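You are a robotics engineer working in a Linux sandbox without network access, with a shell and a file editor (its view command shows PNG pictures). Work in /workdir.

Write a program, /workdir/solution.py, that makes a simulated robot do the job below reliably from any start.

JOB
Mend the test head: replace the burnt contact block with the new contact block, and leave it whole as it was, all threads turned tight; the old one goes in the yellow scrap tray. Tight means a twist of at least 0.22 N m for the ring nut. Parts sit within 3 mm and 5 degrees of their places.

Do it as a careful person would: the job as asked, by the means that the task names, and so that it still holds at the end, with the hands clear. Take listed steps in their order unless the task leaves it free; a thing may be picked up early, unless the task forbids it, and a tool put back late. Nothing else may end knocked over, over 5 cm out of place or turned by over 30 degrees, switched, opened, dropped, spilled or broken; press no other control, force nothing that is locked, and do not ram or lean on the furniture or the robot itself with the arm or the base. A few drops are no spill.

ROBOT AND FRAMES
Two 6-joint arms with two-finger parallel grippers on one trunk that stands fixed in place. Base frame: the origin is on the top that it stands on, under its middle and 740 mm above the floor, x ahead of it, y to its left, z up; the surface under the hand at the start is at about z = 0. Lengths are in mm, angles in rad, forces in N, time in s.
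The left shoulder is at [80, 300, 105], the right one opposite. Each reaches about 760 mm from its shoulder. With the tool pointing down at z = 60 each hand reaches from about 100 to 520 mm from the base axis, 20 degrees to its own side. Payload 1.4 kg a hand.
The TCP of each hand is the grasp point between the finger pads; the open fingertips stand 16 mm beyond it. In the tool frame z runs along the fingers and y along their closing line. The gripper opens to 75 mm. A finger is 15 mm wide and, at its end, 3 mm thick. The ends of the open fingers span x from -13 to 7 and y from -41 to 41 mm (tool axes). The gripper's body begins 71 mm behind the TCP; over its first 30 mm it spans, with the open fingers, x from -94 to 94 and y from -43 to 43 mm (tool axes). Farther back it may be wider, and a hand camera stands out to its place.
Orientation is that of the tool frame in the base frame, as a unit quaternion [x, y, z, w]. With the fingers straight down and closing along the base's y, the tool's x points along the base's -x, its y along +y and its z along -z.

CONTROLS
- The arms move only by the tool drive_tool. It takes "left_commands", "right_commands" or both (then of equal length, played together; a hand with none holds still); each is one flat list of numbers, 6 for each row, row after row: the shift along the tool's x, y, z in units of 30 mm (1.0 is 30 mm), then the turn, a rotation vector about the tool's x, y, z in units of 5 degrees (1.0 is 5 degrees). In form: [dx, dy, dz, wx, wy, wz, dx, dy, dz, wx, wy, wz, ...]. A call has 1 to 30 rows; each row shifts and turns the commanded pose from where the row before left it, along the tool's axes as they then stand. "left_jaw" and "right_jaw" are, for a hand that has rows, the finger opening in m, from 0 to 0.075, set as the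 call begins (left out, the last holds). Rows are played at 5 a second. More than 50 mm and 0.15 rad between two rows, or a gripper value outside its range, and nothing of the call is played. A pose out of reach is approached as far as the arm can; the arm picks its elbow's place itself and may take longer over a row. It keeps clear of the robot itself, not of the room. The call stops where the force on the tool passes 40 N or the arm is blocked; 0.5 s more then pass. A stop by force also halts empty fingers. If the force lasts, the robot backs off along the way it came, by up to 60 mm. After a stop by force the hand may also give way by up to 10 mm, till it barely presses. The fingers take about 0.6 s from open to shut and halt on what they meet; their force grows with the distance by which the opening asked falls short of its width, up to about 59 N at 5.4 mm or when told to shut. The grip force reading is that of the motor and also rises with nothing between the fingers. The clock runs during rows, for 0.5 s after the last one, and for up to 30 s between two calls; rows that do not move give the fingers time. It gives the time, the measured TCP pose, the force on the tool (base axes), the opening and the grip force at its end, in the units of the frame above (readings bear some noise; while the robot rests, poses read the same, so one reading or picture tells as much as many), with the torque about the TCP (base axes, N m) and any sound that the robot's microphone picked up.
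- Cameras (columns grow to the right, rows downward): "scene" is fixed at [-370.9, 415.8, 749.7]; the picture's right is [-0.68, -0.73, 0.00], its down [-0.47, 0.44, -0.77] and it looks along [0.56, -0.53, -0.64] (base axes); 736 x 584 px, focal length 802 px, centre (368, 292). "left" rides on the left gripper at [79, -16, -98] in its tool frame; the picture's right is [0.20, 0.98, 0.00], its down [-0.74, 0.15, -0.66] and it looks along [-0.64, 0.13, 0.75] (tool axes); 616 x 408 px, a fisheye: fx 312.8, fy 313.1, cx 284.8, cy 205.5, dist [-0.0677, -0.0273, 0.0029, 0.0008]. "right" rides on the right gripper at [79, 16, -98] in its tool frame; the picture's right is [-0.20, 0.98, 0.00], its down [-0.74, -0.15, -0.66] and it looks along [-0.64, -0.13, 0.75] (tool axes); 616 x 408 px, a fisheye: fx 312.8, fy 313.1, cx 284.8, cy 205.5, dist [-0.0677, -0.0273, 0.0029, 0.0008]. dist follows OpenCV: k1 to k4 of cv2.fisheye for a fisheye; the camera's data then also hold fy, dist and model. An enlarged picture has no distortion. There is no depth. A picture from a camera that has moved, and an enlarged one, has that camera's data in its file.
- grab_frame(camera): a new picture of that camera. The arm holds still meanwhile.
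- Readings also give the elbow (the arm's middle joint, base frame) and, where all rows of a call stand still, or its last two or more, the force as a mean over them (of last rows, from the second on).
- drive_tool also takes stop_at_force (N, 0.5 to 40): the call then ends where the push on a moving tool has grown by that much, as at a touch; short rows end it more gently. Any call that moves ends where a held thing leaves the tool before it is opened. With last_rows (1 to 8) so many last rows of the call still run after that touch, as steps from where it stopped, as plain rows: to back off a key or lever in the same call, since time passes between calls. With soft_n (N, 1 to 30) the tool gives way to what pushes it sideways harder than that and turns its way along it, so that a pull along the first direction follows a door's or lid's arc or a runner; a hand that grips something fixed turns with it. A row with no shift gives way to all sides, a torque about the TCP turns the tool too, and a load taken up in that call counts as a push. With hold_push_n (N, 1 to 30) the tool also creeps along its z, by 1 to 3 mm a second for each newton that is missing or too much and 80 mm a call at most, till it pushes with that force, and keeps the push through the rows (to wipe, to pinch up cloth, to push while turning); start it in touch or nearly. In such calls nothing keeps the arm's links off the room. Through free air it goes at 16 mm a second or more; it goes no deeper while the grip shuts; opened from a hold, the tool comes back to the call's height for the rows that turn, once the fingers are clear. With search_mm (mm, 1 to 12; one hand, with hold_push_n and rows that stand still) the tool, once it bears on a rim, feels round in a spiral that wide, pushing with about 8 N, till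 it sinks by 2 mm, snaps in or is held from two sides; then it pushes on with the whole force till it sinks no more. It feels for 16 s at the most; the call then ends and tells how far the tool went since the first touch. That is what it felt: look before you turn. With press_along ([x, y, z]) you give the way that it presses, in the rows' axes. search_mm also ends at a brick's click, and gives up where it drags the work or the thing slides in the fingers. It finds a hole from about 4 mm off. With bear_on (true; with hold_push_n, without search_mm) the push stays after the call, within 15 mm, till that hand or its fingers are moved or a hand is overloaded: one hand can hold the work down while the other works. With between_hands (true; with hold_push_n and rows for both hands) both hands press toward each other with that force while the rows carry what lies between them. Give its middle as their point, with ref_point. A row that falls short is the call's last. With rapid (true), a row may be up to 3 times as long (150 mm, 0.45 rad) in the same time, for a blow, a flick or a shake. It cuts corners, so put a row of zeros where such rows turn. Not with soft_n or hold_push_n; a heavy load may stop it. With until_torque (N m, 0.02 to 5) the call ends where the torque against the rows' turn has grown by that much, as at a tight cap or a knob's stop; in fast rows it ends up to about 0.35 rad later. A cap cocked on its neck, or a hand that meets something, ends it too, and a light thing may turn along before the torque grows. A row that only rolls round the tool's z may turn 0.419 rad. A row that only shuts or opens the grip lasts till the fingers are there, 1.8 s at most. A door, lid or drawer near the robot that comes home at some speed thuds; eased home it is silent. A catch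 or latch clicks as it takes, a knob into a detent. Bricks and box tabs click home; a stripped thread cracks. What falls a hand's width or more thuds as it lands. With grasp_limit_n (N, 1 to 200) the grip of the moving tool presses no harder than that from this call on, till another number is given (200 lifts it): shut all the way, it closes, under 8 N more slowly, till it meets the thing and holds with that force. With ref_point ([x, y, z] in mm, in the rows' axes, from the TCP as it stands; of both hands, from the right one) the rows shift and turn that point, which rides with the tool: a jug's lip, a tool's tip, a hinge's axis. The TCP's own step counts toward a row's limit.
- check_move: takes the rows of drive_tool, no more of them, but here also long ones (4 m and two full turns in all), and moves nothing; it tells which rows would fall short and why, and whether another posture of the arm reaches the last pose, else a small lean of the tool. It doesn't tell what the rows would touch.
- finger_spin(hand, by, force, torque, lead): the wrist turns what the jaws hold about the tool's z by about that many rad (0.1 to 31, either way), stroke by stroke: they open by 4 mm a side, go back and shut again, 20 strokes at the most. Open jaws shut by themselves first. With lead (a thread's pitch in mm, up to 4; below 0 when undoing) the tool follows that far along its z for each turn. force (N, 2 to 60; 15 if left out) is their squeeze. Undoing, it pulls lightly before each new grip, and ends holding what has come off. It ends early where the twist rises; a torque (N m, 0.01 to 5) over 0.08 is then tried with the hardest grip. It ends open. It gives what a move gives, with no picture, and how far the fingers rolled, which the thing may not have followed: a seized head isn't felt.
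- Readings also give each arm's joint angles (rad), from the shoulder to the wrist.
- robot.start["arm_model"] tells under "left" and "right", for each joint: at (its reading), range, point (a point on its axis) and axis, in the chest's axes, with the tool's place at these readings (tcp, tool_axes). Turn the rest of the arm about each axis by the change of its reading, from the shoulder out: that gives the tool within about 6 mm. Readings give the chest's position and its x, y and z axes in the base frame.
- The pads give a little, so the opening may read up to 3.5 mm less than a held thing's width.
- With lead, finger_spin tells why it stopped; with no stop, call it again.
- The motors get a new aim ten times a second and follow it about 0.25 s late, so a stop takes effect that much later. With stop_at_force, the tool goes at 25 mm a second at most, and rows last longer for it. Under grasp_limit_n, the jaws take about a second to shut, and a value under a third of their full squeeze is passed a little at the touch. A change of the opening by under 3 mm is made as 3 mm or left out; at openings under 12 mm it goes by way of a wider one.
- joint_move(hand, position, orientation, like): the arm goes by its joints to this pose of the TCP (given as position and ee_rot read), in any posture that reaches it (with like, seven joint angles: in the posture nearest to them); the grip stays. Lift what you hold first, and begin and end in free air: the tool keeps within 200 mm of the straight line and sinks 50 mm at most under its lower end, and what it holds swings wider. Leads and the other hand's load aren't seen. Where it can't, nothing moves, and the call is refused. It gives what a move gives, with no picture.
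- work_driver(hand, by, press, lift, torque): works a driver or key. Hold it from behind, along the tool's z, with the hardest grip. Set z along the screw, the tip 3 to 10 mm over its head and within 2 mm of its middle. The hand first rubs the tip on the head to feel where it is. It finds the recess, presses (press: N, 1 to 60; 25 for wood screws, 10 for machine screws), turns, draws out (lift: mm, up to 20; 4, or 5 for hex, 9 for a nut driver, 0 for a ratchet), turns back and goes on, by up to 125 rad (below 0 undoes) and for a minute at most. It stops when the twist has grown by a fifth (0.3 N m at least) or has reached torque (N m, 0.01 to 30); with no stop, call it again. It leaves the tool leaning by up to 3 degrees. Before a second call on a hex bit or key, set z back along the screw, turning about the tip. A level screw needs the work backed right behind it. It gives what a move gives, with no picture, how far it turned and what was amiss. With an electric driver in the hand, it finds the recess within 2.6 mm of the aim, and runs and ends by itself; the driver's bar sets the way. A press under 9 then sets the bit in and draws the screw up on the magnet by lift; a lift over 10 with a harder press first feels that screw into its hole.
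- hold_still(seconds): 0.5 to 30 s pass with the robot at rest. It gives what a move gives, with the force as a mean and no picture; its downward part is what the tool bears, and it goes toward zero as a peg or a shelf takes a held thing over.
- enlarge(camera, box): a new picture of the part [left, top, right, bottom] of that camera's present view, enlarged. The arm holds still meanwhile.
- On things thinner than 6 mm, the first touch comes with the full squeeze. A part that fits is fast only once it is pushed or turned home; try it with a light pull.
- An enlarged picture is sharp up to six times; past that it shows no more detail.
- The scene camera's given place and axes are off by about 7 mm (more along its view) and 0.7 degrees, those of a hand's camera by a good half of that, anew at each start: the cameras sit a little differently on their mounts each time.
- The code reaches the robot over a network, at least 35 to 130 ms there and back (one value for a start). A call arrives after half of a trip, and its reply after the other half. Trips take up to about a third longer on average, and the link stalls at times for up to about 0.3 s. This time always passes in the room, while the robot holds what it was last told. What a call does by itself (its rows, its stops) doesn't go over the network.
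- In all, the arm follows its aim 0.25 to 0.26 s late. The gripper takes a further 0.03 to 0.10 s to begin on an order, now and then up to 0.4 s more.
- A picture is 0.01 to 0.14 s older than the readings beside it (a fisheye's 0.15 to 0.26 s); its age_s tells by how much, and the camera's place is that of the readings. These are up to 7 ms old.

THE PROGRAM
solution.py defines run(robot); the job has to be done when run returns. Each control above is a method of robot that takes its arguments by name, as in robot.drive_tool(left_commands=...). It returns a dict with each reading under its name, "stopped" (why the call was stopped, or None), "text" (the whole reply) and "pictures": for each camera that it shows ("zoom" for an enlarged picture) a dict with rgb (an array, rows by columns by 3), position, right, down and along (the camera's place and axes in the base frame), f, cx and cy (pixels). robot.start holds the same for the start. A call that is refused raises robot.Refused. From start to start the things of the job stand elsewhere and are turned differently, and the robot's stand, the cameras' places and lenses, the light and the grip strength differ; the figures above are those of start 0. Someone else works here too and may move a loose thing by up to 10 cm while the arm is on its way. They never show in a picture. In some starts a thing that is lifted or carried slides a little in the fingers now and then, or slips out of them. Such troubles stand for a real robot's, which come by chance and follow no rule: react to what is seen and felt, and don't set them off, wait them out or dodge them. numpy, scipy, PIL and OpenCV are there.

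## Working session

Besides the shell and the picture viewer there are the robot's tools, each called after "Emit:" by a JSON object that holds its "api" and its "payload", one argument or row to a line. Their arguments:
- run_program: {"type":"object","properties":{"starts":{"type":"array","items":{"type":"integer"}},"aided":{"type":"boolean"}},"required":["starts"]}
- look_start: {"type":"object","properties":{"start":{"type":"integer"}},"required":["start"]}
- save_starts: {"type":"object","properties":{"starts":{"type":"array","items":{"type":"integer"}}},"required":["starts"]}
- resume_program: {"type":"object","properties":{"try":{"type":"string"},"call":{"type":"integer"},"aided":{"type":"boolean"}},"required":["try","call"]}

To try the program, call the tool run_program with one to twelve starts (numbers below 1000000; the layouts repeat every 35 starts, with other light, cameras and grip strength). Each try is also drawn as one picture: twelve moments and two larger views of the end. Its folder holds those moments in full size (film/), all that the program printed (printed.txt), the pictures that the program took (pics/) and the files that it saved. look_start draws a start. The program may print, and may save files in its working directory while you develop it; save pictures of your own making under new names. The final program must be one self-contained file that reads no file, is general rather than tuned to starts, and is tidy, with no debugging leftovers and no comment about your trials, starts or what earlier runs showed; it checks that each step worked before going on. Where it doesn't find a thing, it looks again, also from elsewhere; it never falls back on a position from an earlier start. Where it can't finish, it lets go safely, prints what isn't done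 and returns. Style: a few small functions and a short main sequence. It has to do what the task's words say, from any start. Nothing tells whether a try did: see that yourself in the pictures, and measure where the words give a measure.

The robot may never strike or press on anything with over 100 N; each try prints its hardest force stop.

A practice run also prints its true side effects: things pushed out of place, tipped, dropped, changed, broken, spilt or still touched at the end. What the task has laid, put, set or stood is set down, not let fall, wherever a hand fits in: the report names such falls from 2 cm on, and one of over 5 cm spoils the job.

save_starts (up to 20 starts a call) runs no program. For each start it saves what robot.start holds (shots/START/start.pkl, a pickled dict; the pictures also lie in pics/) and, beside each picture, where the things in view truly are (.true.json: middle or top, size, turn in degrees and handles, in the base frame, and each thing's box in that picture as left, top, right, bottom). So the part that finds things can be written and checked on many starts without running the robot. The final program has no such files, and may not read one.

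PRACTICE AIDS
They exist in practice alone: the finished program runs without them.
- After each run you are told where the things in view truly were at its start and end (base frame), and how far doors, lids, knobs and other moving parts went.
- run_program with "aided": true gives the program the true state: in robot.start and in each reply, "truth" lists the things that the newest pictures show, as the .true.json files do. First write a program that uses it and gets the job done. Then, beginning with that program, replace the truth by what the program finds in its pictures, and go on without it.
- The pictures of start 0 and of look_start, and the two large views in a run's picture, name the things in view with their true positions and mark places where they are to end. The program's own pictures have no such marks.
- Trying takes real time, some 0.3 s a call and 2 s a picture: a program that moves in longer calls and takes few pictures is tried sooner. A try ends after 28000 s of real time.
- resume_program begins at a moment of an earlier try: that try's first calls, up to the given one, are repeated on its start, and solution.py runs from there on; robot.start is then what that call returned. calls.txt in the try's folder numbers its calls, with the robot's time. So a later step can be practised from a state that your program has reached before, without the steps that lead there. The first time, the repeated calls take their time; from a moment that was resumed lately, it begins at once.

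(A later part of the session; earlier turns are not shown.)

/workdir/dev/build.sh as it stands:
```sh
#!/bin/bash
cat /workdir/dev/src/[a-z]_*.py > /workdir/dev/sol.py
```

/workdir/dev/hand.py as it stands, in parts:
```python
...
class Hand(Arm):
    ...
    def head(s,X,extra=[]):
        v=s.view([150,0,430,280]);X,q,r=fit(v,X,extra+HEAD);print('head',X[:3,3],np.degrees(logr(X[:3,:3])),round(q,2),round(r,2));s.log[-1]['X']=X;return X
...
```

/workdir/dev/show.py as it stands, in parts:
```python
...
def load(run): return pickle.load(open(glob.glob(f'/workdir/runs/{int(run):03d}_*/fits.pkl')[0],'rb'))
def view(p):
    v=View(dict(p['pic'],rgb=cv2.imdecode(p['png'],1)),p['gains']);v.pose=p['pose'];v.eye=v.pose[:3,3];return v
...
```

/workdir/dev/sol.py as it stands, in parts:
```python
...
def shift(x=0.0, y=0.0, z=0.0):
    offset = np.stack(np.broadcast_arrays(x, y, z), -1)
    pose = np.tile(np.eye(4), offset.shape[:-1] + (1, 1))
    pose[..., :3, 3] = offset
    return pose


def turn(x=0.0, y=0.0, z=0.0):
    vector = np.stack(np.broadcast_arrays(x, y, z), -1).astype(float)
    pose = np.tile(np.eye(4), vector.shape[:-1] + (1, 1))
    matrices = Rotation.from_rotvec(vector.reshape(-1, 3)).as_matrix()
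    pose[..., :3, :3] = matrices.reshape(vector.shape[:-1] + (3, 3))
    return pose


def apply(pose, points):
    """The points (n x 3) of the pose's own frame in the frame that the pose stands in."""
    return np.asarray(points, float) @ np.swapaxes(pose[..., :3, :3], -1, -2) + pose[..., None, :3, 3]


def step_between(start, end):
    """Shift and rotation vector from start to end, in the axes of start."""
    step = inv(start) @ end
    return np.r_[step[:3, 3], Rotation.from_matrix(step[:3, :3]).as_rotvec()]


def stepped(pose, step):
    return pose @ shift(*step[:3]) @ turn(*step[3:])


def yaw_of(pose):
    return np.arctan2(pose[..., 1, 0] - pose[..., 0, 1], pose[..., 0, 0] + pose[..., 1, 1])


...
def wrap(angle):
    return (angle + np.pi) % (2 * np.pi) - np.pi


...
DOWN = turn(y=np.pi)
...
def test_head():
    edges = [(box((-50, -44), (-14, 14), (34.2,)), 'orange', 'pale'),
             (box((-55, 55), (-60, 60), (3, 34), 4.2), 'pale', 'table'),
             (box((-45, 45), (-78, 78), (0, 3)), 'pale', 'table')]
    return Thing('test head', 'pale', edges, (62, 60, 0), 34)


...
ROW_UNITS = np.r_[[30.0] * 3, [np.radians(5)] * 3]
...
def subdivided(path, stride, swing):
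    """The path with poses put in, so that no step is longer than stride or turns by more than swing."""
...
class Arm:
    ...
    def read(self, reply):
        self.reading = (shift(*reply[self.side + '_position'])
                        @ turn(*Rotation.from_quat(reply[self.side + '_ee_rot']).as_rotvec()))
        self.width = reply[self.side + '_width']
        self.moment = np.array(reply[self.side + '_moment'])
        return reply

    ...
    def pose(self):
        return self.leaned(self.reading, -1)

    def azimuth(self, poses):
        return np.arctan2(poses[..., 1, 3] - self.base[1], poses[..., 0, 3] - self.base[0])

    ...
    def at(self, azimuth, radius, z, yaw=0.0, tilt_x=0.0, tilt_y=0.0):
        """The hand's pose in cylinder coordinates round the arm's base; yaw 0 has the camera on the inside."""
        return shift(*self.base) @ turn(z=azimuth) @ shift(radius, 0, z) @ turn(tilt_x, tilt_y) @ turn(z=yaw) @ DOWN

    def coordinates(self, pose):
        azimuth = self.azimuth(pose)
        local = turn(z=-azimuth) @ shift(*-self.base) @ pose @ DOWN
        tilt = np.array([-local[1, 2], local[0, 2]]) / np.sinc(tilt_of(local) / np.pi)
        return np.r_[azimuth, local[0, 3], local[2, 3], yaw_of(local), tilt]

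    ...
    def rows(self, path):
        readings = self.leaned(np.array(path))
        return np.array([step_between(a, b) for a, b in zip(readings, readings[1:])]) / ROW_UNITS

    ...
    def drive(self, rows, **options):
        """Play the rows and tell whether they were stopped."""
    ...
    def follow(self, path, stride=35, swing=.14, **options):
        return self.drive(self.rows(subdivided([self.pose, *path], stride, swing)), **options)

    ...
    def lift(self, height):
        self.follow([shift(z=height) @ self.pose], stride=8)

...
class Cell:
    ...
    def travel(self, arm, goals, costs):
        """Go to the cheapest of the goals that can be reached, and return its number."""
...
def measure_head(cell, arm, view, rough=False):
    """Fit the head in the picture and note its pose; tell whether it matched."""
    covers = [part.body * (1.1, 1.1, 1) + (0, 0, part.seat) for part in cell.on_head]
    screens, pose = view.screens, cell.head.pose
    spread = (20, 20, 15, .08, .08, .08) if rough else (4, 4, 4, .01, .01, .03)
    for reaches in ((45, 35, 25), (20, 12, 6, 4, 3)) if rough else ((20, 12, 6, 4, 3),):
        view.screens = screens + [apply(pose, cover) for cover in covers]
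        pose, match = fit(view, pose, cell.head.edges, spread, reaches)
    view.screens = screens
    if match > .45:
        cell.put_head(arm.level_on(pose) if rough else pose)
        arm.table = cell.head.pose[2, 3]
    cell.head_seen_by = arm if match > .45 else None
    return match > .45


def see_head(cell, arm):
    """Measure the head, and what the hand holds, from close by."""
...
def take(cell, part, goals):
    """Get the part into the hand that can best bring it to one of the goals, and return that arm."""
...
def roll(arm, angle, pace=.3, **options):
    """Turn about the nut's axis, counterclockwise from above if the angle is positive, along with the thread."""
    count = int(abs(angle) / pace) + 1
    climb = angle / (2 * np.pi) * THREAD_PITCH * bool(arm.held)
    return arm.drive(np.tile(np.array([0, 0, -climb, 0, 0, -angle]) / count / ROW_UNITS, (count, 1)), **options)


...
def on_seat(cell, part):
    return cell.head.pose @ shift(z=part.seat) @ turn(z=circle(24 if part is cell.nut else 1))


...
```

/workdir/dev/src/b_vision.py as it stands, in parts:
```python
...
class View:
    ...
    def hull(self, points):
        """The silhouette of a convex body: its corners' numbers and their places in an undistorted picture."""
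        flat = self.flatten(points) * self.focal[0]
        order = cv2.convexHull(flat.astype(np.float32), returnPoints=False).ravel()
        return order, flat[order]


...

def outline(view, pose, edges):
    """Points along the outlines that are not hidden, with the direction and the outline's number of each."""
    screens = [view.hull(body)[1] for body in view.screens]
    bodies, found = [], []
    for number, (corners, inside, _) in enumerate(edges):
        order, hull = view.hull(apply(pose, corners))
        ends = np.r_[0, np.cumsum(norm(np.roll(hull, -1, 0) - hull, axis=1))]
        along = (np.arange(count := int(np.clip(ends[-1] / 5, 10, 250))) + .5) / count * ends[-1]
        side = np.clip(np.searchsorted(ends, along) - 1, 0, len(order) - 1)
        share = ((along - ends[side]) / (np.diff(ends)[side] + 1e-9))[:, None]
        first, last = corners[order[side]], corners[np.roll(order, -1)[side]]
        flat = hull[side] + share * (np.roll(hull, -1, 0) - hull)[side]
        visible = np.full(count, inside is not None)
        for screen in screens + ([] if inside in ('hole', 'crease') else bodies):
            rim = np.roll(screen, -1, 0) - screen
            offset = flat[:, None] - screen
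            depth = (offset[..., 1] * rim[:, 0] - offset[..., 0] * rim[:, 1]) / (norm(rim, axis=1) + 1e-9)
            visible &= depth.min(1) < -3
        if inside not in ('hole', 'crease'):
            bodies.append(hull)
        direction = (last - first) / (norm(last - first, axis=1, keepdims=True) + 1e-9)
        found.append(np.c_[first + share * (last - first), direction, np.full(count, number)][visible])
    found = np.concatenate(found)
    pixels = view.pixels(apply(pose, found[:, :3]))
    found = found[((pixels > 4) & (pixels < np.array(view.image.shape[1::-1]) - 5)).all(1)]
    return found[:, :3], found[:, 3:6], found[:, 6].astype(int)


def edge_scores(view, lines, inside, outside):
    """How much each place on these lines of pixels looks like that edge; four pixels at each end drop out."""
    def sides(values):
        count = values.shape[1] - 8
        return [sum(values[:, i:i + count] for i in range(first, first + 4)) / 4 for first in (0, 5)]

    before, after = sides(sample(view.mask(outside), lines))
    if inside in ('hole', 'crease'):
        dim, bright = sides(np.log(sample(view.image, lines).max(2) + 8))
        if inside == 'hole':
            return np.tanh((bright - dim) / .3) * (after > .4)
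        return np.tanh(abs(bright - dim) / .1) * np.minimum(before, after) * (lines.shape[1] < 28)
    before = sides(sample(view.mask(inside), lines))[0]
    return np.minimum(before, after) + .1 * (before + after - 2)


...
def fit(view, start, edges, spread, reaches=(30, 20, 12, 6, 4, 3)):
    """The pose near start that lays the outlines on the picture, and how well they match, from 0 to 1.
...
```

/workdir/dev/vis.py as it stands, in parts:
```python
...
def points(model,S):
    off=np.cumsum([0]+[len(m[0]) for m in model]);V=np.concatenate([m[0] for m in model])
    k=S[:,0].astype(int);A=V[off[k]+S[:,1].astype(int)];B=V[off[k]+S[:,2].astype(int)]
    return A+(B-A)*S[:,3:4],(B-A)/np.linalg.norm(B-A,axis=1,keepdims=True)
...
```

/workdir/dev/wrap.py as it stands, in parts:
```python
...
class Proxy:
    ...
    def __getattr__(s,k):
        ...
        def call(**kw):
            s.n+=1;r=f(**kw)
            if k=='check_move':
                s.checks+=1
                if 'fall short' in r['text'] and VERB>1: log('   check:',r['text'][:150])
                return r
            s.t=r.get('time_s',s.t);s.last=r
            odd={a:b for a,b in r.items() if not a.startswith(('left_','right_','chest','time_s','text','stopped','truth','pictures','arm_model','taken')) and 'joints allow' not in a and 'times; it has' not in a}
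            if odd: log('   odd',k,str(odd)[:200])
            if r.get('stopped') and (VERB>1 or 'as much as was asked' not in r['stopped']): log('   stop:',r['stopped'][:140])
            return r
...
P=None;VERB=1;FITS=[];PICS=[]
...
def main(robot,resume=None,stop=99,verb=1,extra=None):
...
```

```bash
cd /workdir/dev; python3 - <<'E'
s=open('src/b_vision.py').read()
a=s.index('def outline(');b=s.index('def edge_scores')
s=s[:a]+'''def outside_of(hull, points):
    rim = np.roll(hull, -1, 0) - hull
    offset = points[:, None] - hull
    return ((offset[..., 1] * rim[:, 0] - offset[..., 0] * rim[:, 1]) / (norm(rim, axis=1) + 1e-9)).min(1) < -3


def outline(view, pose, edges):
    """Points along the outlines that can be seen, with the direction and the outline's number of each."""
    screens = [view.hull(body)[1] for body in view.screens]
    hulls = [view.hull(apply(pose, corners)) for corners, _, _ in edges]
    found = []
    for number, ((corners, *colours), (order, hull)) in enumerate(zip(edges, hulls)):
        sides = np.roll(hull, -1, 0) - hull
        ends = np.r_[0, np.cumsum(norm(sides, axis=1))]
        count = int(np.clip(ends[-1] / 5, 10, 250))
        along = np.interp((np.arange(count) + .5) / count * ends[-1], ends, np.arange(len(ends)))
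        side, share = along.astype(int) % len(order), along[:, None] % 1
        first, last = corners[order[side]], corners[np.roll(order, -1)[side]]
        visible = np.full(count, colours[0] is not None)
        merged = [hulls[n][1] for n, (_, *others) in enumerate(edges)
                  if n != number and colours[0] != 'hole' and others in (colours, [None, None])]
        for screen in screens + merged:
            visible &= outside_of(screen, hull[side] + share * sides[side])
        direction = (last - first) / (norm(last - first, axis=1, keepdims=True) + 1e-9)
        found.append(np.c_[first + share * (last - first), direction, np.full(count, number)][visible])
    found = np.concatenate(found)
    pixels = view.pixels(apply(pose, found[:, :3]))
    found = found[((pixels > 4) & (pixels < np.array(view.image.shape[1::-1]) - 5)).all(1)]
    return found[:, :3], found[:, 3:6], found[:, 6].astype(int)


'''+s[b:]
open('src/b_vision.py','w').write(s)
E
./build.sh; cat > t3.py <<'E'
from show import *
np.set_printoptions(precision=2,suppress=True,linewidth=170)
PICS,FITS=load(16)
H=test_head()
last={}
for f in FITS:
    if len(f['edges'])==3 and f['edges'][0][1]=='orange': last[f['id']]=f
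rng=np.random.default_rng(0)
for i in (8,9,11,13,15,16,22,25,34,37,41,54,57,60,62):
    f=last[i];v=view(PICS[i]);v.screens=f['screens']
    X,m=fit(v,f['pose'],H.edges,(20,20,15,.08,.08,.08),(20,12,6,4,3))
    e=step_between(f['pose'],X);ok=[]
    if v.fisheye is not None:
      for k in range(20):
        S=stepped(X,rng.normal(size=6)*(12,12,6,.04,.04,.04));Y=S
        for r in ((45,35,25),(20,12,6,4,3)): Y,mm=fit(v,Y,H.edges,(20,20,15,.08,.08,.08),r)
        ok.append(round(mm,2) if norm(step_between(X,Y)[:3])>1.5 else 1)
    print(i,f"{f['match']:.2f} -> {m:.2f}",e[:3],np.degrees(e[3:]),[o for o in ok if o!=1])
for f in FITS:
    if f['id'] in (3,5):
        v=view(PICS[f['id']]);X,m=fit(v,f['start'],f['edges'],f['spread'],(50,40,30,20,12,6,4,3));print(m,step_between(f['pose'],X))
E
python3 t3.py
```

```text
8 0.81 -> 0.99 [ 0.03 -0.   -0.04] [-0.04 -0.05 -0.03] []
9 0.79 -> 0.95 [-0.03 -0.    0.01] [ 0.01  0.05 -0.  ] []
11 0.83 -> 0.93 [ 0.    0.   -0.01] [-0.01 -0.   -0.01] []
13 0.82 -> 0.93 [ 0.1   0.04 -0.27] [ 0.08 -0.11  0.  ] []
15 0.56 -> 0.92 [-1.44 -1.44 -2.06] [ 2.57  3.68 -0.83] []
16 0.49 -> 0.89 [-1.56 -1.56 -2.36] [ 2.5   3.63 -0.6 ] []
22 0.79 -> 0.96 [-0.02 -0.02 -0.01] [ 0.08  0.06 -0.  ] []
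25 0.79 -> 0.97 [-0.   -0.   -0.02] [ 0.    0.01 -0.  ] []
34 0.78 -> 0.93 [ 0.   -0.   -0.01] [ 0. -0. -0.] []
37 0.80 -> 0.98 [-0.01  0.    0.  ] [-0.01  0.01 -0.01] []
41 0.78 -> 0.96 [-0.   -0.01 -0.03] [ 0.02  0.02 -0.  ] []
54 0.78 -> 0.97 [-0.01 -0.   -0.01] [ 0.01  0.02 -0.  ] []
57 0.85 -> 0.96 [ 0. -0. -0.] [-0.01 -0.01 -0.  ] []
60 0.79 -> 0.96 [ 0.02 -0.01  0.  ] [ 0.01 -0.03 -0.  ] []
62 0.78 -> 0.94 [-0.   -0.01  0.  ] [ 0.02  0.01 -0.01] []
0.7244701812284489 [-0.01  0.    0.01  0.    0.    0.  ]
0.618830750975189 [-0.01 -0.    0.02 -0.    0.    0.  ]
```

```bash
cd /workdir/dev; sed -i 's/match > \.45/match > .65/g' src/e_find.py; ./build.sh; cat > x1.py <<'E'
from sol import *
import wrap,sol
def approach(arm,G,tries=4):
    c=arm.coordinates(G)
    P0=arm.at(*(c+(-7/c[1],-7,9,.04,.02,0)));P1=arm.at(*(c+(-1.3/c[1],-1.3,1.5,0,0,0)))
    arm.drive(arm.rows([arm.pose,P0,P0]+subdivided([P0,P1],4,1)[1:]))
def creep(arm,foot):
    o=[]
    for i in range(4):
        d=(foot-(arm.pose@arm.grip)[:3,3]);loc=turn(z=-arm.azimuth(arm.pose))[:3,:3]@d;o.append(str(loc))
        if max(loc[:2])<.25: break
        loc[:2]=np.maximum(loc[:2],0);loc[2]=min(loc[2],0)
        arm.follow([shift(*turn(z=arm.azimuth(arm.pose))[:3,:3]@loc)@arm.pose])
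    print('   creep',*o)
def wiggle(arm,R):
    a=np.arange(1,25)*np.pi/4;r=np.linspace(R*.4,R,24)
    arm.drive(arm.rows([arm.pose,*(shift(r*np.cos(a),r*np.sin(a))@arm.pose),arm.pose]))
def extra(cell):
    np.set_printoptions(precision=2)
    part=cell.plate;arm=sol.take(cell,part,on_seat(cell,part));hand=inv(arm.grip)
    cell.travel(arm,shift(z=20)@on_seat(cell,part)@hand,np.zeros(1));sol.see_head(cell,arm)
    rel=lambda:(inv(cell.head.pose)@arm.pose@arm.grip)[:3,3]
    for t,off in enumerate([(0,0)]*5+[(.7,0),(0,.7),(-1,0),(0,-1),(1.5,0),(0,1.5),(-1.5,0),(0,-1.5),(2,1),(-2,1)]):
        G=cell.head.pose@shift(*off,68)
        for i in range(1+(t<1)): approach(arm,G@inv(arm.grip))
        creep(arm,G[:3,3])
        sol.see_head(cell,arm);a=rel()
        arm.follow([shift(z=-(a[2]-65.5)-4.5)@arm.pose],stride=2);b=rel();o=f'T{t} {off} seen {a} after {b} F{wrap.P.last["left_ft_force"]}'
        if b[2]>64:
            wiggle(arm,4);b=rel();o+=f' wig4 {b}'
        if b[2]>64:
            wiggle(arm,6.5);b=rel();o+=f' wig6 {b}'
        print(o);arm.lift(75-b[2])
    cell.stack.append(cell.nut);cell.stack.pop()
    raise SystemExit
E
cat > ../solution.py <<'E'
import sys; sys.path.insert(0,'/workdir/dev')
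import wrap,x1
def run(robot):
    try: wrap.main(robot,resume=(16,6),stop=6,extra=x1.extra)
    except SystemExit: pass
E
```

```text
(no output)
```

Emit:
{"api": "resume_program", "payload": {
  "try": "runs/016_start3",
  "call": 280
}}

```text
start 3: the program ran to its end; ended at 625 s after 152 calls; force stops 0; side effects: th guide is still touched; picture: runs/018_start3/film.png
truly, at the start (base frame, mm): new contact block middle [186.0, -59.0, 10.0], turned 54.0 degrees; dust hood middle [175.0, 100.0, 66.0], turned -90.0 degrees; yellow scrap tray top [225.0, -195.0, 4.0], turned -68.0 degrees; nest plate middle [455.0, -340.0, 9.0], turned -95.0 degrees; antistatic pad middle [155.0, 320.0, 4.0], turned -90.0 degrees; yellow scrap tray middle [225.0, -195.0, 11.0], turned -68.0 degrees; leaflet middle [415.0, 82.0, 133.0], turned -93.0 degrees
truly, at the end (base frame, mm): new contact block middle [175.0, 100.0, 54.0], turned -91.0 degrees; guide plate middle [174.0, 101.0, 76.0], turned -90.0 degrees; dust hood middle [301.0, 407.0, 32.0], turned 63.0 degrees; ring nut middle [216.0, 525.0, 16.0], turned 60.0 degrees; burnt contact block middle [230.0, -198.0, 14.0], turned -159.0 degrees; yellow scrap tray top [225.0, -195.0, 4.0], turned -68.0 degrees; leaflet middle [415.0, 82.0, 133.0], turned -93.0 degrees; antistatic pad middle [155.0, 320.0, 4.0], turned -90.0 degrees; nest plate middle [455.0, -340.0, 9.0], turned -95.0 degrees; yellow scrap tray middle [225.0, -195.0, 11.0], turned -68.0 degrees
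g6 [ 2.11 -3.05 65.55]
   creep [ 1.18  2.48 -4.76] [-2.01 -0.18 -1.26]
[376 506]   grip [-1.04  0.43 16.91] y-31.0 t0.8 m0.94 #12
[376 506]   head [180.4  106.53   1.16] y-2.2 t0.1 m0.96 #12 lean  held [ 1.33 -2.5  69.35] y-0.2 t0.5
T8 (0, -1) seen [ 1.33 -2.5  69.35] after [ 1.95 -2.32 65.55] F[-0.1, 0.0, 6.3] wig4 [ 1.43 -2.61 65.64] wig6 [ 1.98 -2.41 65.64]
   creep [ 1.59  1.79 -4.55] [-2.97  0.49 -1.26] [-2.84 -0.05 -0.16]
[385 524]   grip [-0.93  0.42 16.86] y-30.9 t1.0 m0.93 #13
[385 524]   head [180.52 106.63   0.97] y-2.2 t0.1 m0.90 #13 lean  held [ 2.87 -2.26 68.39] y-0.2 t1.1
T9 (1.5, 0) seen [ 2.87 -2.26 68.39] after [ 3.13 -2.28 65.68] F[-0.2, -1.1, 6.2] wig4 [ 2.7  -2.5  65.78] wig6 [ 3.76 -2.25 65.38]
   creep [ 0.38  1.9  -3.67] [-1.97 -0.02 -1.58]
[393 541]   grip [-0.83  0.46 16.67] y-31.0 t1.1 m0.93 #14
[393 541]   head [180.31 106.71   0.98] y-2.2 t0.1 m0.89 #14 lean  held [ 1.17 -0.11 69.66] y0.1 t1.0
T10 (0, 1.5) seen [ 1.17 -0.11 69.66] after [ 1.35 -0.18 65.66] F[1.4, -1.7, 7.2] wig4 [ 1.07 -0.24 65.76] wig6 [ 1.99 -0.01 65.76]
   creep [ 1.84  2.02 -1.74] [-0.87  0.02 -1.15]
[401 558]   grip [-1.11  0.52 16.77] y-30.9 t1.1 m0.94 #15
[401 558]   head [180.5  106.35   1.25] y-2.2 t0.0 m0.91 #15 lean  held [-0.96 -0.46 68.78] y-0.3 t0.5
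T11 (-1.5, 0) seen [-0.96 -0.46 68.78] after [ 1.2  -2.24 65.29] F[0.1, -1.1, 5.1] wig4 [ 0.96 -2.35 65.28] wig6 [ 2.69 -1.85 65.28]
   creep [ 1.36  2.8  -4.28] [-2.64 -0.49 -1.59]
[409 575]   grip [-0.73  0.27 16.82] y-31.0 t1.2 m0.93 #16
[409 575]   head [180.57 106.85   1.06] y-2.2 t0.1 m0.96 #16 lean  held [ 1.52 -3.57 69.73] y-0.0 t0.7
T12 (0, -1.5) seen [ 1.52 -3.57 69.73] after [ 1.44 -4.27 65.53] F[0.8, -0.7, 5.3] wig4 [ 1.12 -4.32 65.63] wig6 [ 2.61 -3.63 65.73]
   creep [ 1.82  2.45 -3.42] [-1.91  0.3  -1.43] [-3.03  0.08 -1.03]
[418 593]   grip [-1.11  0.63 16.85] y-31.1 t1.1 m0.94 #17
[418 593]   head [180.61 106.67   1.06] y-2.2 t0.1 m0.90 #17 lean  held [ 3.85 -1.54 69.11] y0.2 t0.9
T13 (2, 1) seen [ 3.85 -1.54 69.11] after [ 4.84 -2.79 65.32] F[-0.4, -0.8, 5.2] wig4 [ 4.35 -3.02 65.32] wig6 [ 5.12 -2.62 65.32]
   creep [ 1.3   0.98 -3.49] [-1.27  0.5  -1.1 ] [-2.39  0.3  -1.1 ] [-3.05 -0.49 -0.31]
[428 611]   grip [-1.15  0.75 16.94] y-31.1 t1.2 m0.94 #18
[428 611]   head [180.68 106.47   0.95] y-2.2 t0.1 m0.89 #18 lean  held [ 0.03 -1.04 68.33] y-0.5 t0.6
T14 (-2, 1) seen [ 0.03 -1.04 68.33] after [ 0.64 -1.65 65.63] F[0.6, -1.4, 6.9] wig4 [ 0.11 -1.77 65.63] wig6 [-0.99 -0.37 57.8 ]
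```

```bash
cd /workdir; grep -E "^T[0-9]|creep" runs/018_start3/printed.txt | cut -c1-190 | head -18
```

```text
   creep [ 0.53  1.9  -1.85] [ 0.02 -0.12 -0.15]
T0 (0, 0) seen [-0.99  0.51 69.27] after [-0.57  1.05 59.47] F[-1.2, 0.5, -0.1]
   creep [ 0.63  2.   -6.18] [-2.53 -0.82 -1.39]
T1 (0, 0) seen [ 1.97 -1.56 69.66] after [ 1.57 -1.57 65.76] F[0.7, -1.3, 6.3] wig4 [ 1.38 -1.43 65.86] wig6 [ 1.04 -1.56 65.76]
   creep [ 2.62  1.07 -3.85] [-1.39  0.09 -0.05]
T2 (0, 0) seen [ 0.63 -1.33 67.35] after [ 2.36 -3.91 65.16] F[0.0, -1.0, 3.8] wig4 [ 2.4  -3.87 65.15] wig6 [ 3.9  -3.01 64.96]
   creep [ 1.43  2.95 -4.96] [-3.34 -0.6  -2.07]
T3 (0, 0) seen [ 2.31 -2.78 70.42] after [ 2.62 -3.16 65.41] F[0.3, -1.1, 6.2] wig4 [ 2.23 -3.25 65.51] wig6 [ 3.3  -2.64 65.51]
   creep [ 2.34  2.71 -2.9 ] [ 0.61  0.34 -0.3 ] [-0.74  0.24  0.8 ]
T4 (0, 0) seen [ 0.35 -0.32 66.93] after [ 3.9  -3.01 65.14] F[0.1, -0.3, 1.9] wig4 [ 3.57 -3.09 65.23] wig6 [ 4.69 -2.32 65.14]
   creep [-0.16  2.54 -5.94] [-2.51  0.48 -2.15] [-2.45 -0.37  0.35]
T5 (0.7, 0) seen [ 2.13 -1.78 68.23] after [ 2.07 -1.99 65.73] F[0.2, -0.9, 6.2] wig4 [ 1.7  -2.2  65.82] wig6 [ 1.92 -1.9  65.82]
   creep [ 1.79  1.42 -3.31] [-0.49 -0.25 -1.11]
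T6 (0, 0.7) seen [ 0.74  0.23 68.95] after [ 1.79 -1.5  65.36] F[0.2, -1.3, 6.1] wig4 [ 1.54 -1.57 65.45] wig6 [ 3.63 -0.95 65.66]
   creep [ 2.51  3.27 -4.04] [-0.82  0.3  -1.14] [-1.84 -0.35 -0.64]
T7 (-1, 0) seen [ 0.1  -1.24 68.55] after [ 1.32 -3.18 65.36] F[0.5, -0.4, 5.2] wig4 [ 0.71 -3.47 65.45] wig6 [ 2.11 -3.05 65.55]
   creep [ 1.18  2.48 -4.76] [-2.01 -0.18 -1.26]
T8 (0, -1) seen [ 1.33 -2.5  69.35] after [ 1.95 -2.32 65.55] F[-0.1, 0.0, 6.3] wig4 [ 1.43 -2.61 65.64] wig6 [ 1.98 -2.41 65.64]
```

```bash
cd /workdir/dev; cat > x1.py <<'E'
from sol import *
import wrap,sol,pickle,kin
def sysid(arm):
    m=pickle.load(open('/workdir/shots/3/start.pkl','rb'))['arm_model']['left']
    Q=lambda:np.array(wrap.P.last['left_joint angles'])
    for j,d in ((3,.004),(4,.004),(1,.003),(0,.003)):
        q=Q();q0=q.copy();o=[]
        for s in [1]*9+[-1]*13:
            q2=q.copy();q2[j]+=s*d
            arm.drive((step_between(kin.fk(m,q),kin.fk(m,q2))/ROW_UNITS)[None]);q=q2;o.append(int(round(1000*(Q()[j]-q0[j]))))
        print('joint',j,d,o,(Q()-q0)*1000)
def extra(cell):
    np.set_printoptions(precision=2)
    part=cell.plate;arm=sol.take(cell,part,on_seat(cell,part));hand=inv(arm.grip)
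    cell.travel(arm,shift(z=35)@on_seat(cell,part)@hand,np.zeros(1));sysid(arm);sol.see_head(cell,arm)
    rel=lambda:(inv(cell.head.pose)@arm.pose@arm.grip)[:3,3]
    def cycle(G,depth,stride,start):
        c=arm.coordinates(G@inv(arm.grip));A=lambda *o:arm.at(*(c+o))
        up=[start,shift(z=12)@start,A(-6/c[1],-4,22,.04,.02,0),A(-6/c[1],-4,22,.04,.02,0),A(0,0,14,0,0,0)]
        arm.drive(arm.rows(up+subdivided([up[-1],A(0,0,-depth,0,0,0)],stride,1)[1:]))
    G=lambda:cell.head.pose@shift(z=65.5)
    for stride in (3,7):
        cycle(G(),-5,stride,arm.pose);sol.see_head(cell,arm);print('T dry',rel());start=arm.pose
        for t in range(11):
            cycle(G(),5,stride,start);sol.see_head(cell,arm);a=rel();print(f'T{t} s{stride} {a} F{wrap.P.last["left_ft_force"]} tilt {np.degrees(step_between(G(),arm.pose@arm.grip)[3:])}')
            start=shift(z=60.5-a[2])@arm.pose if a[2]>64 else G()@shift(z=-5)@inv(arm.grip)
        arm.lift(20)
    raise SystemExit
E
```

```text
(no output)
```

Emit:
{"api": "resume_program", "payload": {
  "try": "runs/016_start3",
  "call": 280
}}

```text
start 3: the program ran to its end; ended at 449 s after 122 calls; force stops 0; side effects: th guide is still touched; picture: runs/019_start3/film.png
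truly, at the start (base frame, mm): new contact block middle [186.0, -59.0, 10.0], turned 54.0 degrees; dust hood middle [175.0, 100.0, 66.0], turned -90.0 degrees; yellow scrap tray top [225.0, -195.0, 4.0], turned -68.0 degrees; nest plate middle [455.0, -340.0, 9.0], turned -95.0 degrees; antistatic pad middle [155.0, 320.0, 4.0], turned -90.0 degrees; yellow scrap tray middle [225.0, -195.0, 11.0], turned -68.0 degrees; leaflet middle [415.0, 82.0, 133.0], turned -93.0 degrees
truly, at the end (base frame, mm): new contact block middle [175.0, 100.0, 54.0], turned -91.0 degrees; guide plate middle [175.0, 100.0, 67.0], turned -90.0 degrees; dust hood middle [301.0, 407.0, 32.0], turned 63.0 degrees; ring nut middle [216.0, 525.0, 16.0], turned 60.0 degrees; burnt contact block middle [230.0, -198.0, 14.0], turned -159.0 degrees; yellow scrap tray top [225.0, -195.0, 4.0], turned -68.0 degrees; antistatic pad middle [155.0, 320.0, 4.0], turned -90.0 degrees; leaflet middle [415.0, 82.0, 133.0], turned -93.0 degrees; nest plate middle [455.0, -340.0, 9.0], turned -95.0 degrees; yellow scrap tray middle [225.0, -195.0, 11.0], turned -68.0 degrees
[285 350]   travel left [241.9 241.6  98.6] y41.8 t0.3 miss [2.07 0.77 1.06] cost 1.7 rank 0
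[289 351]  grasp guide plate left [ 0.  0. 18.] y-45.0 t0.0 48
[292 358]   travel left [234.1 238.6  51.5] y-104.8 t1.5 miss [ 0.63  0.43 -0.11] cost 0.0 rank 0
[294 359]   spot guide plate True [239.5  241.77  -1.19] y-59.7 t1.3 m0.87 #1
[301 367]   closed 46.9 [-0.25 -0.39 16.89] y-44.9 t0.3
[304 373]   travel left [166.2 108.6 117.6] y-45.2 t2.3 miss [-0.44  0.06  2.9 ] cost 0.0 rank 0
joint 3 0.004 [0, 0, 1, 1, 7, 10, 12, 19, 19, 19, 19, 19, 19, 15, 10, 5, 0, 0, -6, -6, -14, -14] [  2.   3.   0. -14.   2.   1.   5.]
joint 4 0.004 [0, 4, 11, 12, 16, 19, 26, 28, 30, 32, 33, 26, 25, 23, 19, 16, 14, 5, 2, 2, -3, -9] [-2.  2.  0. -7. -9.  2.  2.]
joint 1 0.003 [0, 0, 7, 7, 7, 7, 16, 16, 23, 23, 23, 23, 23, 23, 16, 16, 16, 5, 5, 5, 0, 0] [ 2.  0.  0.  0. -5.  4.  2.]
joint 0 0.003 [0, 0, 3, 7, 9, 17, 21, 21, 24, 22, 22, 22, 19, 19, 15, 12, 9, 7, 2, 2, 0, -5] [-5. -7.  0.  0. -2.  0. -2.]
[394 440]   grip [-0.36  0.56 17.76] y-45.3 t0.3 m1.00 #2
[394 440]   head [181.3  106.89   0.66] y-2.1 t0.0 m0.93 #2 lean [-0.61  1.94] held [ -7.98  -5.33 102.89] y2.8 t0.9
[396 442]   grip [-0.42  0.43 17.4 ] y-45.4 t0.2 m0.96 #3
[396 442]   head [180.9  106.88   1.76] y-2.2 t0.5 m0.94 #3 lean  held [ -8.35  -5.6  102.16] y3.1 t1.4
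[399 445]   grip [-0.42  0.61 17.02] y-45.4 t0.3 m0.94 #4
[399 445]   head [179.86 106.1    2.01] y-2.2 t0.7 m0.90 #4 lean  held [ 2.84 -0.26 74.  ] y0.0 t0.9
T dry [ 2.84 -0.26 74.  ]
[402 449]   grip [-0.21  0.63 17.33] y-45.3 t0.3 m0.91 #5
[402 449]   head [179.71 105.8    1.65] y-2.2 t0.8 m0.91 #5 lean  held [ 0.49  0.26 60.84] y-0.0 t0.4
Traceback (most recent call last):
  File "/workdir/dev/wrap.py", line 82, in main
    try: sol.run(P)
         ~~~~~~~^^^
  File "/workdir/dev/sol.py", line 1189, in run
    to_do[0][1]()
    ~~~~~~~~~~~^^
  File "/workdir/dev/wrap.py", line 78, in <lambda>
    if extra: out.append(('extra',lambda:extra(c)))
                                         ~~~~~^^^
  File "/workdir/dev/x1.py", line 25, in extra
    cycle(G(),5,stride,start);sol.see_head(cell,arm);a=rel();print(f'T{t} s{stride} {a} F{wrap.P.last["left_ft_force"]} tilt {np.degrees(step_between(G(),arm.pose@arm.grip)[3:])}')
                                                                                          ~~~~~~~~~~~^^^^^^^^^^^^^^^^^
KeyError: 'left_ft_force'
[402 449] end real 100s cpu 3s
```

```bash
cd /workdir; grep -E "^T|^joint|Error" runs/019_start3/printed.txt | cut -c1-190
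```

```text
joint 3 0.004 [0, 0, 1, 1, 7, 10, 12, 19, 19, 19, 19, 19, 19, 15, 10, 5, 0, 0, -6, -6, -14, -14] [  2.   3.   0. -14.   2.   1.   5.]
joint 4 0.004 [0, 4, 11, 12, 16, 19, 26, 28, 30, 32, 33, 26, 25, 23, 19, 16, 14, 5, 2, 2, -3, -9] [-2.  2.  0. -7. -9.  2.  2.]
joint 1 0.003 [0, 0, 7, 7, 7, 7, 16, 16, 23, 23, 23, 23, 23, 23, 16, 16, 16, 5, 5, 5, 0, 0] [ 2.  0.  0.  0. -5.  4.  2.]
joint 0 0.003 [0, 0, 3, 7, 9, 17, 21, 21, 24, 22, 22, 22, 19, 19, 15, 12, 9, 7, 2, 2, 0, -5] [-5. -7.  0.  0. -2.  0. -2.]
T dry [ 2.84 -0.26 74.  ]
Traceback (most recent call last):
KeyError: 'left_ft_force'
```

```bash
cd /workdir/dev; sed -i "s/s.t=r.get('time_s',s.t);s.last=r/s.t=r.get('time_s',s.t);s.last.update(r)/" wrap.py; sed -i 's/sysid(arm);sol.see_head/sol.see_head/' x1.py
```

```text
(no output)
```

Emit:
{"api": "resume_program", "payload": {
  "try": "runs/016_start3",
  "call": 280
}}

```text
start 3: the program ran to its end; ended at 461 s after 99 calls; force stops 0; side effects: th guide is still touched; picture: runs/020_start3/film.png
truly, at the start (base frame, mm): new contact block middle [186.0, -59.0, 10.0], turned 54.0 degrees; dust hood middle [175.0, 100.0, 66.0], turned -90.0 degrees; yellow scrap tray top [225.0, -195.0, 4.0], turned -68.0 degrees; nest plate middle [455.0, -340.0, 9.0], turned -95.0 degrees; antistatic pad middle [155.0, 320.0, 4.0], turned -90.0 degrees; yellow scrap tray middle [225.0, -195.0, 11.0], turned -68.0 degrees; leaflet middle [415.0, 82.0, 133.0], turned -93.0 degrees
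truly, at the end (base frame, mm): new contact block middle [175.0, 100.0, 54.0], turned -91.0 degrees; guide plate middle [174.0, 102.0, 81.0], turned -90.0 degrees; dust hood middle [301.0, 407.0, 32.0], turned 63.0 degrees; ring nut middle [216.0, 525.0, 16.0], turned 60.0 degrees; burnt contact block middle [230.0, -198.0, 14.0], turned -159.0 degrees; yellow scrap tray top [225.0, -195.0, 4.0], turned -68.0 degrees; leaflet middle [415.0, 82.0, 133.0], turned -93.0 degrees; antistatic pad middle [155.0, 320.0, 4.0], turned -90.0 degrees; nest plate middle [455.0, -340.0, 9.0], turned -95.0 degrees; yellow scrap tray middle [225.0, -195.0, 11.0], turned -68.0 degrees
7] y-31.4 t0.4 m0.92 #17
[348 427]   head [179.72 106.16  -0.12] y-2.2 t0.3 m0.96 #17 lean  held [ 0.79  0.38 64.76] y0.1 t0.2
T0 s7 [ 0.79  0.38 64.76] F[-0.4, -1.2, 0.9] tilt [0.12 0.19 0.09]
[351 431]   grip [-0.49  0.63 17.32] y-31.4 t0.4 m0.91 #18
[351 431]   head [179.9  106.08   1.91] y-2.2 t0.4 m0.94 #18 lean  held [ 0.08  0.07 60.18] y-0.1 t0.5
T1 s7 [ 0.08  0.07 60.18] F[0.2, 0.5, 0.8] tilt [ 0.35 -0.36 -0.13]
[354 434]   grip [-0.62  0.4  17.06] y-31.3 t0.5 m0.88 #19
[354 434]   head [180.17 106.35   2.13] y-2.2 t0.4 m0.94 #19 lean  held [-0.33 -0.27 60.72] y0.0 t0.5
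T2 s7 [-0.33 -0.27 60.72] F[0.0, -0.5, 0.0] tilt [ 0.07 -0.52  0.01]
[357 437]   grip [-0.56  0.7  17.12] y-31.4 t0.3 m0.88 #20
[357 437]   head [180.09 106.03   1.97] y-2.2 t0.4 m0.94 #20 lean  held [-0.28 -0.48 60.41] y-0.0 t0.4
T3 s7 [-0.28 -0.48 60.41] F[-0.7, 0.1, -0.1] tilt [-0.08 -0.4  -0.01]
[360 440]   grip [-0.49  0.88 17.04] y-31.4 t0.5 m0.91 #21
[360 440]   head [179.92 105.89   2.1 ] y-2.2 t0.5 m0.94 #21 lean  held [-0.11 -0.21 60.57] y0.2 t0.6
T4 s7 [-0.11 -0.21 60.57] F[-0.7, 0.4, -0.1] tilt [ 0.35 -0.46  0.16]
[363 443]   grip [-0.78  0.57 17.2 ] y-31.4 t0.4 m0.91 #22
[363 443]   head [180.22 106.16   1.96] y-2.2 t0.4 m0.95 #22 lean  held [-0.21 -0.23 60.05] y-0.0 t0.4
T5 s7 [-0.21 -0.23 60.05] F[0.0, 0.1, -0.3] tilt [ 0.1  -0.44 -0.01]
[366 447]   grip [-0.68  0.84 16.94] y-31.4 t0.4 m0.92 #23
[366 447]   head [179.9  105.64   2.03] y-2.2 t0.5 m0.95 #23 lean  held [-0.34  0.8  64.25] y-0.0 t0.3
T6 s7 [-0.34  0.8  64.25] F[0.8, 0.0, 4.9] tilt [-0.09 -0.27 -0.04]
[369 450]   grip [-0.67  0.37 16.99] y-31.4 t0.4 m0.90 #24
[369 450]   head [179.93 106.     2.17] y-2.2 t0.5 m0.95 #24 lean  held [ 0.33  0.28 60.64] y0.0 t0.3
T7 s7 [ 0.33  0.28 60.64] F[-0.3, -0.6, 0.7] tilt [ 0.27 -0.05  0.02]
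[372 453]   grip [-0.6   0.61 17.09] y-31.5 t0.4 m0.91 #25
[372 453]   head [179.9  106.06   1.89] y-2.2 t0.5 m0.94 #25 lean  held [-0.08 -0.32 61.22] y0.0 t0.4
T8 s7 [-0.08 -0.32 61.22] F[0.1, -0.6, 0.1] tilt [ 0.32 -0.18  0.03]
[375 456]   grip [-0.55  0.6  17.11] y-31.4 t0.4 m0.91 #26
[375 456]   head [179.86 106.01   1.9 ] y-2.3 t0.5 m0.95 #26 lean  held [ 0.03 -0.45 61.2 ] y0.1 t0.4
T9 s7 [ 0.03 -0.45 61.2 ] F[-0.1, 0.0, 0.1] tilt [ 0.32 -0.17  0.06]
[378 459]   grip [-0.62  0.61 17.08] y-31.4 t0.4 m0.91 #27
[378 459]   head [179.95 106.12   1.94] y-2.2 t0.5 m0.95 #27 lean  held [ 0.26 -0.49 61.37] y0.0 t0.3
T10 s7 [ 0.26 -0.49 61.37] F[0.1, 0.0, -0.3] tilt [ 0.25 -0.06  0.04]
```

```bash
cd /workdir; grep -E "^T|^joint|Error" runs/020_start3/printed.txt | cut -c1-190
```

```text
T dry [ 0.54 -1.32 75.16]
T0 s3 [ 0.43 -0.1  59.67] F[-1.0, 0.5, 0.4] tilt [ 0.41 -0.16  0.34]
T1 s3 [-0.3  -0.54 59.84] F[-0.6, 0.4, 0.1] tilt [ 0.25 -0.08  0.11]
T2 s3 [ 0.46  0.01 59.48] F[-0.2, 0.1, 0.7] tilt [ 0.39 -0.15  0.27]
T3 s3 [ 0.47  0.28 59.65] F[-0.3, -0.1, 0.5] tilt [ 0.47 -0.08  0.24]
T4 s3 [-0.97  0.27 65.04] F[0.9, -0.9, 6.3] tilt [-0.12 -0.13  0.28]
T5 s3 [ 1.38  0.19 65.62] F[0.5, -0.6, 6.2] tilt [ 0.15 -0.2  -0.03]
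T6 s3 [-0.32 -0.43 60.08] F[-1.1, -0.5, 0.2] tilt [ 0.21  0.34 -0.25]
T7 s3 [ 0.3  -0.51 60.41] F[-1.0, -0.7, 0.8] tilt [ 0.18  0.37 -0.1 ]
T8 s3 [ 0.07 -0.08 60.47] F[-0.3, -0.7, 0.1] tilt [-0.01  0.27 -0.15]
T9 s3 [-0.24 -0.32 60.76] F[-0.4, 0.2, 0.7] tilt [ 0.03  0.32 -0.17]
T10 s3 [-0.32 -0.54 61.01] F[-0.6, 0.6, 1.3] tilt [ 0.22  0.25 -0.2 ]
T dry [ 0.26 -2.88 77.13]
T0 s7 [ 0.79  0.38 64.76] F[-0.4, -1.2, 0.9] tilt [0.12 0.19 0.09]
T1 s7 [ 0.08  0.07 60.18] F[0.2, 0.5, 0.8] tilt [ 0.35 -0.36 -0.13]
T2 s7 [-0.33 -0.27 60.72] F[0.0, -0.5, 0.0] tilt [ 0.07 -0.52  0.01]
T3 s7 [-0.28 -0.48 60.41] F[-0.7, 0.1, -0.1] tilt [-0.08 -0.4  -0.01]
T4 s7 [-0.11 -0.21 60.57] F[-0.7, 0.4, -0.1] tilt [ 0.35 -0.46  0.16]
T5 s7 [-0.21 -0.23 60.05] F[0.0, 0.1, -0.3] tilt [ 0.1  -0.44 -0.01]
T6 s7 [-0.34  0.8  64.25] F[0.8, 0.0, 4.9] tilt [-0.09 -0.27 -0.04]
T7 s7 [ 0.33  0.28 60.64] F[-0.3, -0.6, 0.7] tilt [ 0.27 -0.05  0.02]
T8 s7 [-0.08 -0.32 61.22] F[0.1, -0.6, 0.1] tilt [ 0.32 -0.18  0.03]
T9 s7 [ 0.03 -0.45 61.2 ] F[-0.1, 0.0, 0.1] tilt [ 0.32 -0.17  0.06]
T10 s7 [ 0.26 -0.49 61.37] F[0.1, 0.0, -0.3] tilt [ 0.25 -0.06  0.04]
```

```bash
cd /workdir/dev; cat > x1.py <<'E'
from sol import *
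import wrap,sol,pickle
def extra(cell):
    np.set_printoptions(precision=2)
    real=sol.unscrew
    def test(cell,arm):
        y=lambda:np.degrees(yaw_of(arm.pose@DOWN));y0=y()
        def stair(d,n,tag):
            o=[]
            for i in range(n):
                arm.drive(np.array([[0,0,0,0,0,-d]])/ROW_UNITS);o.append(f'{y()-y0:.1f}:{arm.moment[2]:.2f}')
            print('T',tag,*o)
        stair(.03,14,'undo');stair(.1,3,'undo');stair(-.04,22,'do');stair(.03,20,'undo');stair(.15,6,'undo')
        for pace,tq in ((.2,.15),(.08,.15)):
            arm.drive(np.tile(np.array([[0,0,0,0,0,pace]])/ROW_UNITS,(int(1.6/pace),1)),until_torque=tq);print('T run',pace,f'{y()-y0:.1f}',arm.moment,wrap.P.last['text'][-300:])
            stair(.03,16,'undo');stair(.15,4,'undo')
        stair(-.15,5,'do');stair(-.06,36,'do');print('T',wrap.P.last['text'][-400:])
        raise SystemExit
    sol.unscrew=test
    sol.take(cell,cell.nut,None)
E
cat > ../solution.py <<'E'
import sys; sys.path.insert(0,'/workdir/dev')
import wrap,x1
def run(robot):
    try: wrap.main(robot,resume=(16,2),stop=2,extra=x1.extra)
    except SystemExit: pass
E
```

```text
(no output)
```

Emit:
{"api": "resume_program", "payload": {
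  "try": "runs/016_start3",
  "call": 39
}}

```text
start 3: the program ran to its end; ended at 183 s after 157 calls; force stops 0; side effects: none; picture: runs/021_start3/film.png
truly, at the start (base frame, mm): new contact block middle [186.0, -59.0, 10.0], turned 54.0 degrees; dust hood middle [175.0, 100.0, 66.0], turned -90.0 degrees; yellow scrap tray top [225.0, -195.0, 4.0], turned -68.0 degrees; nest plate middle [455.0, -340.0, 9.0], turned -95.0 degrees; antistatic pad middle [155.0, 320.0, 4.0], turned -90.0 degrees; yellow scrap tray middle [225.0, -195.0, 11.0], turned -68.0 degrees; leaflet middle [415.0, 82.0, 133.0], turned -93.0 degrees
truly, at the end (base frame, mm): new contact block middle [186.0, -59.0, 10.0], turned 54.0 degrees; guide plate middle [175.0, 100.0, 62.0], turned -92.0 degrees; dust hood middle [301.0, 407.0, 32.0], turned 63.0 degrees; ring nut middle [175.0, 100.0, 53.0], turned -90.0 degrees; burnt contact block middle [175.0, 100.0, 54.0], turned -88.0 degrees; yellow scrap tray top [225.0, -195.0, 4.0], turned -68.0 degrees; antistatic pad middle [155.0, 320.0, 4.0], turned -90.0 degrees; nest plate middle [455.0, -340.0, 9.0], turned -95.0 degrees; yellow scrap tray middle [225.0, -195.0, 11.0], turned -68.0 degrees; leaflet middle [415.0, 82.0, 133.0], turned -93.0 degrees
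.1 m0.93 #0 lean  
[51 59]   closed 57.1 [-0.73  0.49 28.04] y-45.1 t0.5
T undo 0.3:-0.32 1.0:-0.34 2.5:-0.32 4.0:-0.34 6.1:-0.34 7.8:-0.32 9.6:-0.30 11.6:-0.25 13.5:-0.23 15.7:-0.20 17.4:-0.14 19.4:-0.18 20.8:-0.15 23.1:-0.15
T undo 28.8:-0.05 34.7:-0.05 40.5:-0.06
T do 40.0:0.02 38.5:0.06 35.7:0.03 33.3:0.04 31.7:0.08 29.1:0.05 27.0:0.04 24.4:0.11 22.6:0.06 20.6:0.15 18.5:0.16 16.3:0.16 13.9:0.23 11.9:0.20 9.6:0.23 7.4:0.33 5.7:0.36 3.3:0.34 1.1:0.38 -0.4:0.50 -1.4:0.73 -4.6:0.54
T undo -4.6:0.33 -4.4:0.13 -4.2:-0.09 -3.8:-0.22 -3.1:-0.33 -1.2:-0.33 0.3:-0.32 2.0:-0.35 3.6:-0.37 5.8:-0.32 7.7:-0.25 9.4:-0.29 11.3:-0.22 12.8:-0.19 14.9:-0.16 17.3:-0.15 18.8:-0.13 20.9:-0.05 22.6:-0.11 24.2:-0.05
T undo 33.3:-0.05 42.0:-0.04 50.7:-0.04 59.0:-0.07 67.6:-0.02 76.4:-0.03
[117 111]    stop: stopped in row 7 (left hand): the torque grew by the amount asked; the commanded pose is now the measured one
T run 0.2 10.2 [-0.23  0.09 -0.14] elbow: [81.1, -314.9, 369.0]
left joints allow a turn about the tool's z of: [2.443, -1.745]
chest position: [0.1, 0.1, 105.1]
chest axes: [[1.0, 0.0, 0.0], [0.0, 1.0, 0.0], [0.0, 0.0, 1.0]]
stopped in row 7 (left hand): the torque grew by the amount asked; the commanded pose is now the measured one
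T undo 10.8:-0.20 12.4:-0.21 14.3:-0.17 16.2:-0.16 17.6:-0.14 19.8:-0.09 21.9:-0.06 23.8:-0.06 25.4:-0.01 27.4:-0.09 28.9:-0.06 30.6:-0.05 32.5:-0.04 34.0:-0.06 35.8:-0.03 37.9:-0.04
T undo 46.0:-0.08 55.1:-0.05 64.0:-0.06 72.0:-0.04
[138 131]    stop: stopped in row 15 (left hand): the torque grew by the amount asked; the commanded pose is now the measured one
T run 0.08 10.6 [-0.16  0.09 -0.08] lbow: [80.9, -315.0, 369.0]
left joints allow a turn about the tool's z of: [2.443, -1.745]
chest position: [0.1, 0.1, 105.1]
chest axes: [[1.0, 0.0, 0.0], [0.0, 1.0, 0.0], [0.0, 0.0, 1.0]]
stopped in row 15 (left hand): the torque grew by the amount asked; the commanded pose is now the measured one
T undo 10.8:-0.22 12.7:-0.19 14.5:-0.18 16.4:-0.13 18.4:-0.10 20.4:-0.09 22.0:-0.07 23.6:-0.05 25.8:-0.05 27.1:-0.03 29.2:-0.07 31.0:-0.05 32.5:-0.04 34.1:-0.03 35.9:-0.06 37.9:-0.04
T undo 46.4:-0.05 54.8:-0.03 63.5:-0.01 72.4:-0.04
T do 66.0:0.01 57.9:0.03 49.0:0.01 40.5:0.07 31.3:0.04
[192 174]    stop: stopped in row 1 (left hand): the held thing left the tool; the commanded pose is now the measured one
[192 174] TROUBLE the ring nut has left the fingers
Stopped: the ring nut has left the fingers. Not done: extra.
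[196 183] end real 249s cpu 1s
```

```bash
cd /workdir; grep -E "^T|odd|Error" runs/021_start3/printed.txt | cut -c1-420 | head -8
```

```text
T undo 0.3:-0.32 1.0:-0.34 2.5:-0.32 4.0:-0.34 6.1:-0.34 7.8:-0.32 9.6:-0.30 11.6:-0.25 13.5:-0.23 15.7:-0.20 17.4:-0.14 19.4:-0.18 20.8:-0.15 23.1:-0.15
T undo 28.8:-0.05 34.7:-0.05 40.5:-0.06
T do 40.0:0.02 38.5:0.06 35.7:0.03 33.3:0.04 31.7:0.08 29.1:0.05 27.0:0.04 24.4:0.11 22.6:0.06 20.6:0.15 18.5:0.16 16.3:0.16 13.9:0.23 11.9:0.20 9.6:0.23 7.4:0.33 5.7:0.36 3.3:0.34 1.1:0.38 -0.4:0.50 -1.4:0.73 -4.6:0.54
T undo -4.6:0.33 -4.4:0.13 -4.2:-0.09 -3.8:-0.22 -3.1:-0.33 -1.2:-0.33 0.3:-0.32 2.0:-0.35 3.6:-0.37 5.8:-0.32 7.7:-0.25 9.4:-0.29 11.3:-0.22 12.8:-0.19 14.9:-0.16 17.3:-0.15 18.8:-0.13 20.9:-0.05 22.6:-0.11 24.2:-0.05
T undo 33.3:-0.05 42.0:-0.04 50.7:-0.04 59.0:-0.07 67.6:-0.02 76.4:-0.03
T run 0.2 10.2 [-0.23  0.09 -0.14] elbow: [81.1, -314.9, 369.0]
T undo 10.8:-0.20 12.4:-0.21 14.3:-0.17 16.2:-0.16 17.6:-0.14 19.8:-0.09 21.9:-0.06 23.8:-0.06 25.4:-0.01 27.4:-0.09 28.9:-0.06 30.6:-0.05 32.5:-0.04 34.0:-0.06 35.8:-0.03 37.9:-0.04
T undo 46.0:-0.08 55.1:-0.05 64.0:-0.06 72.0:-0.04
```

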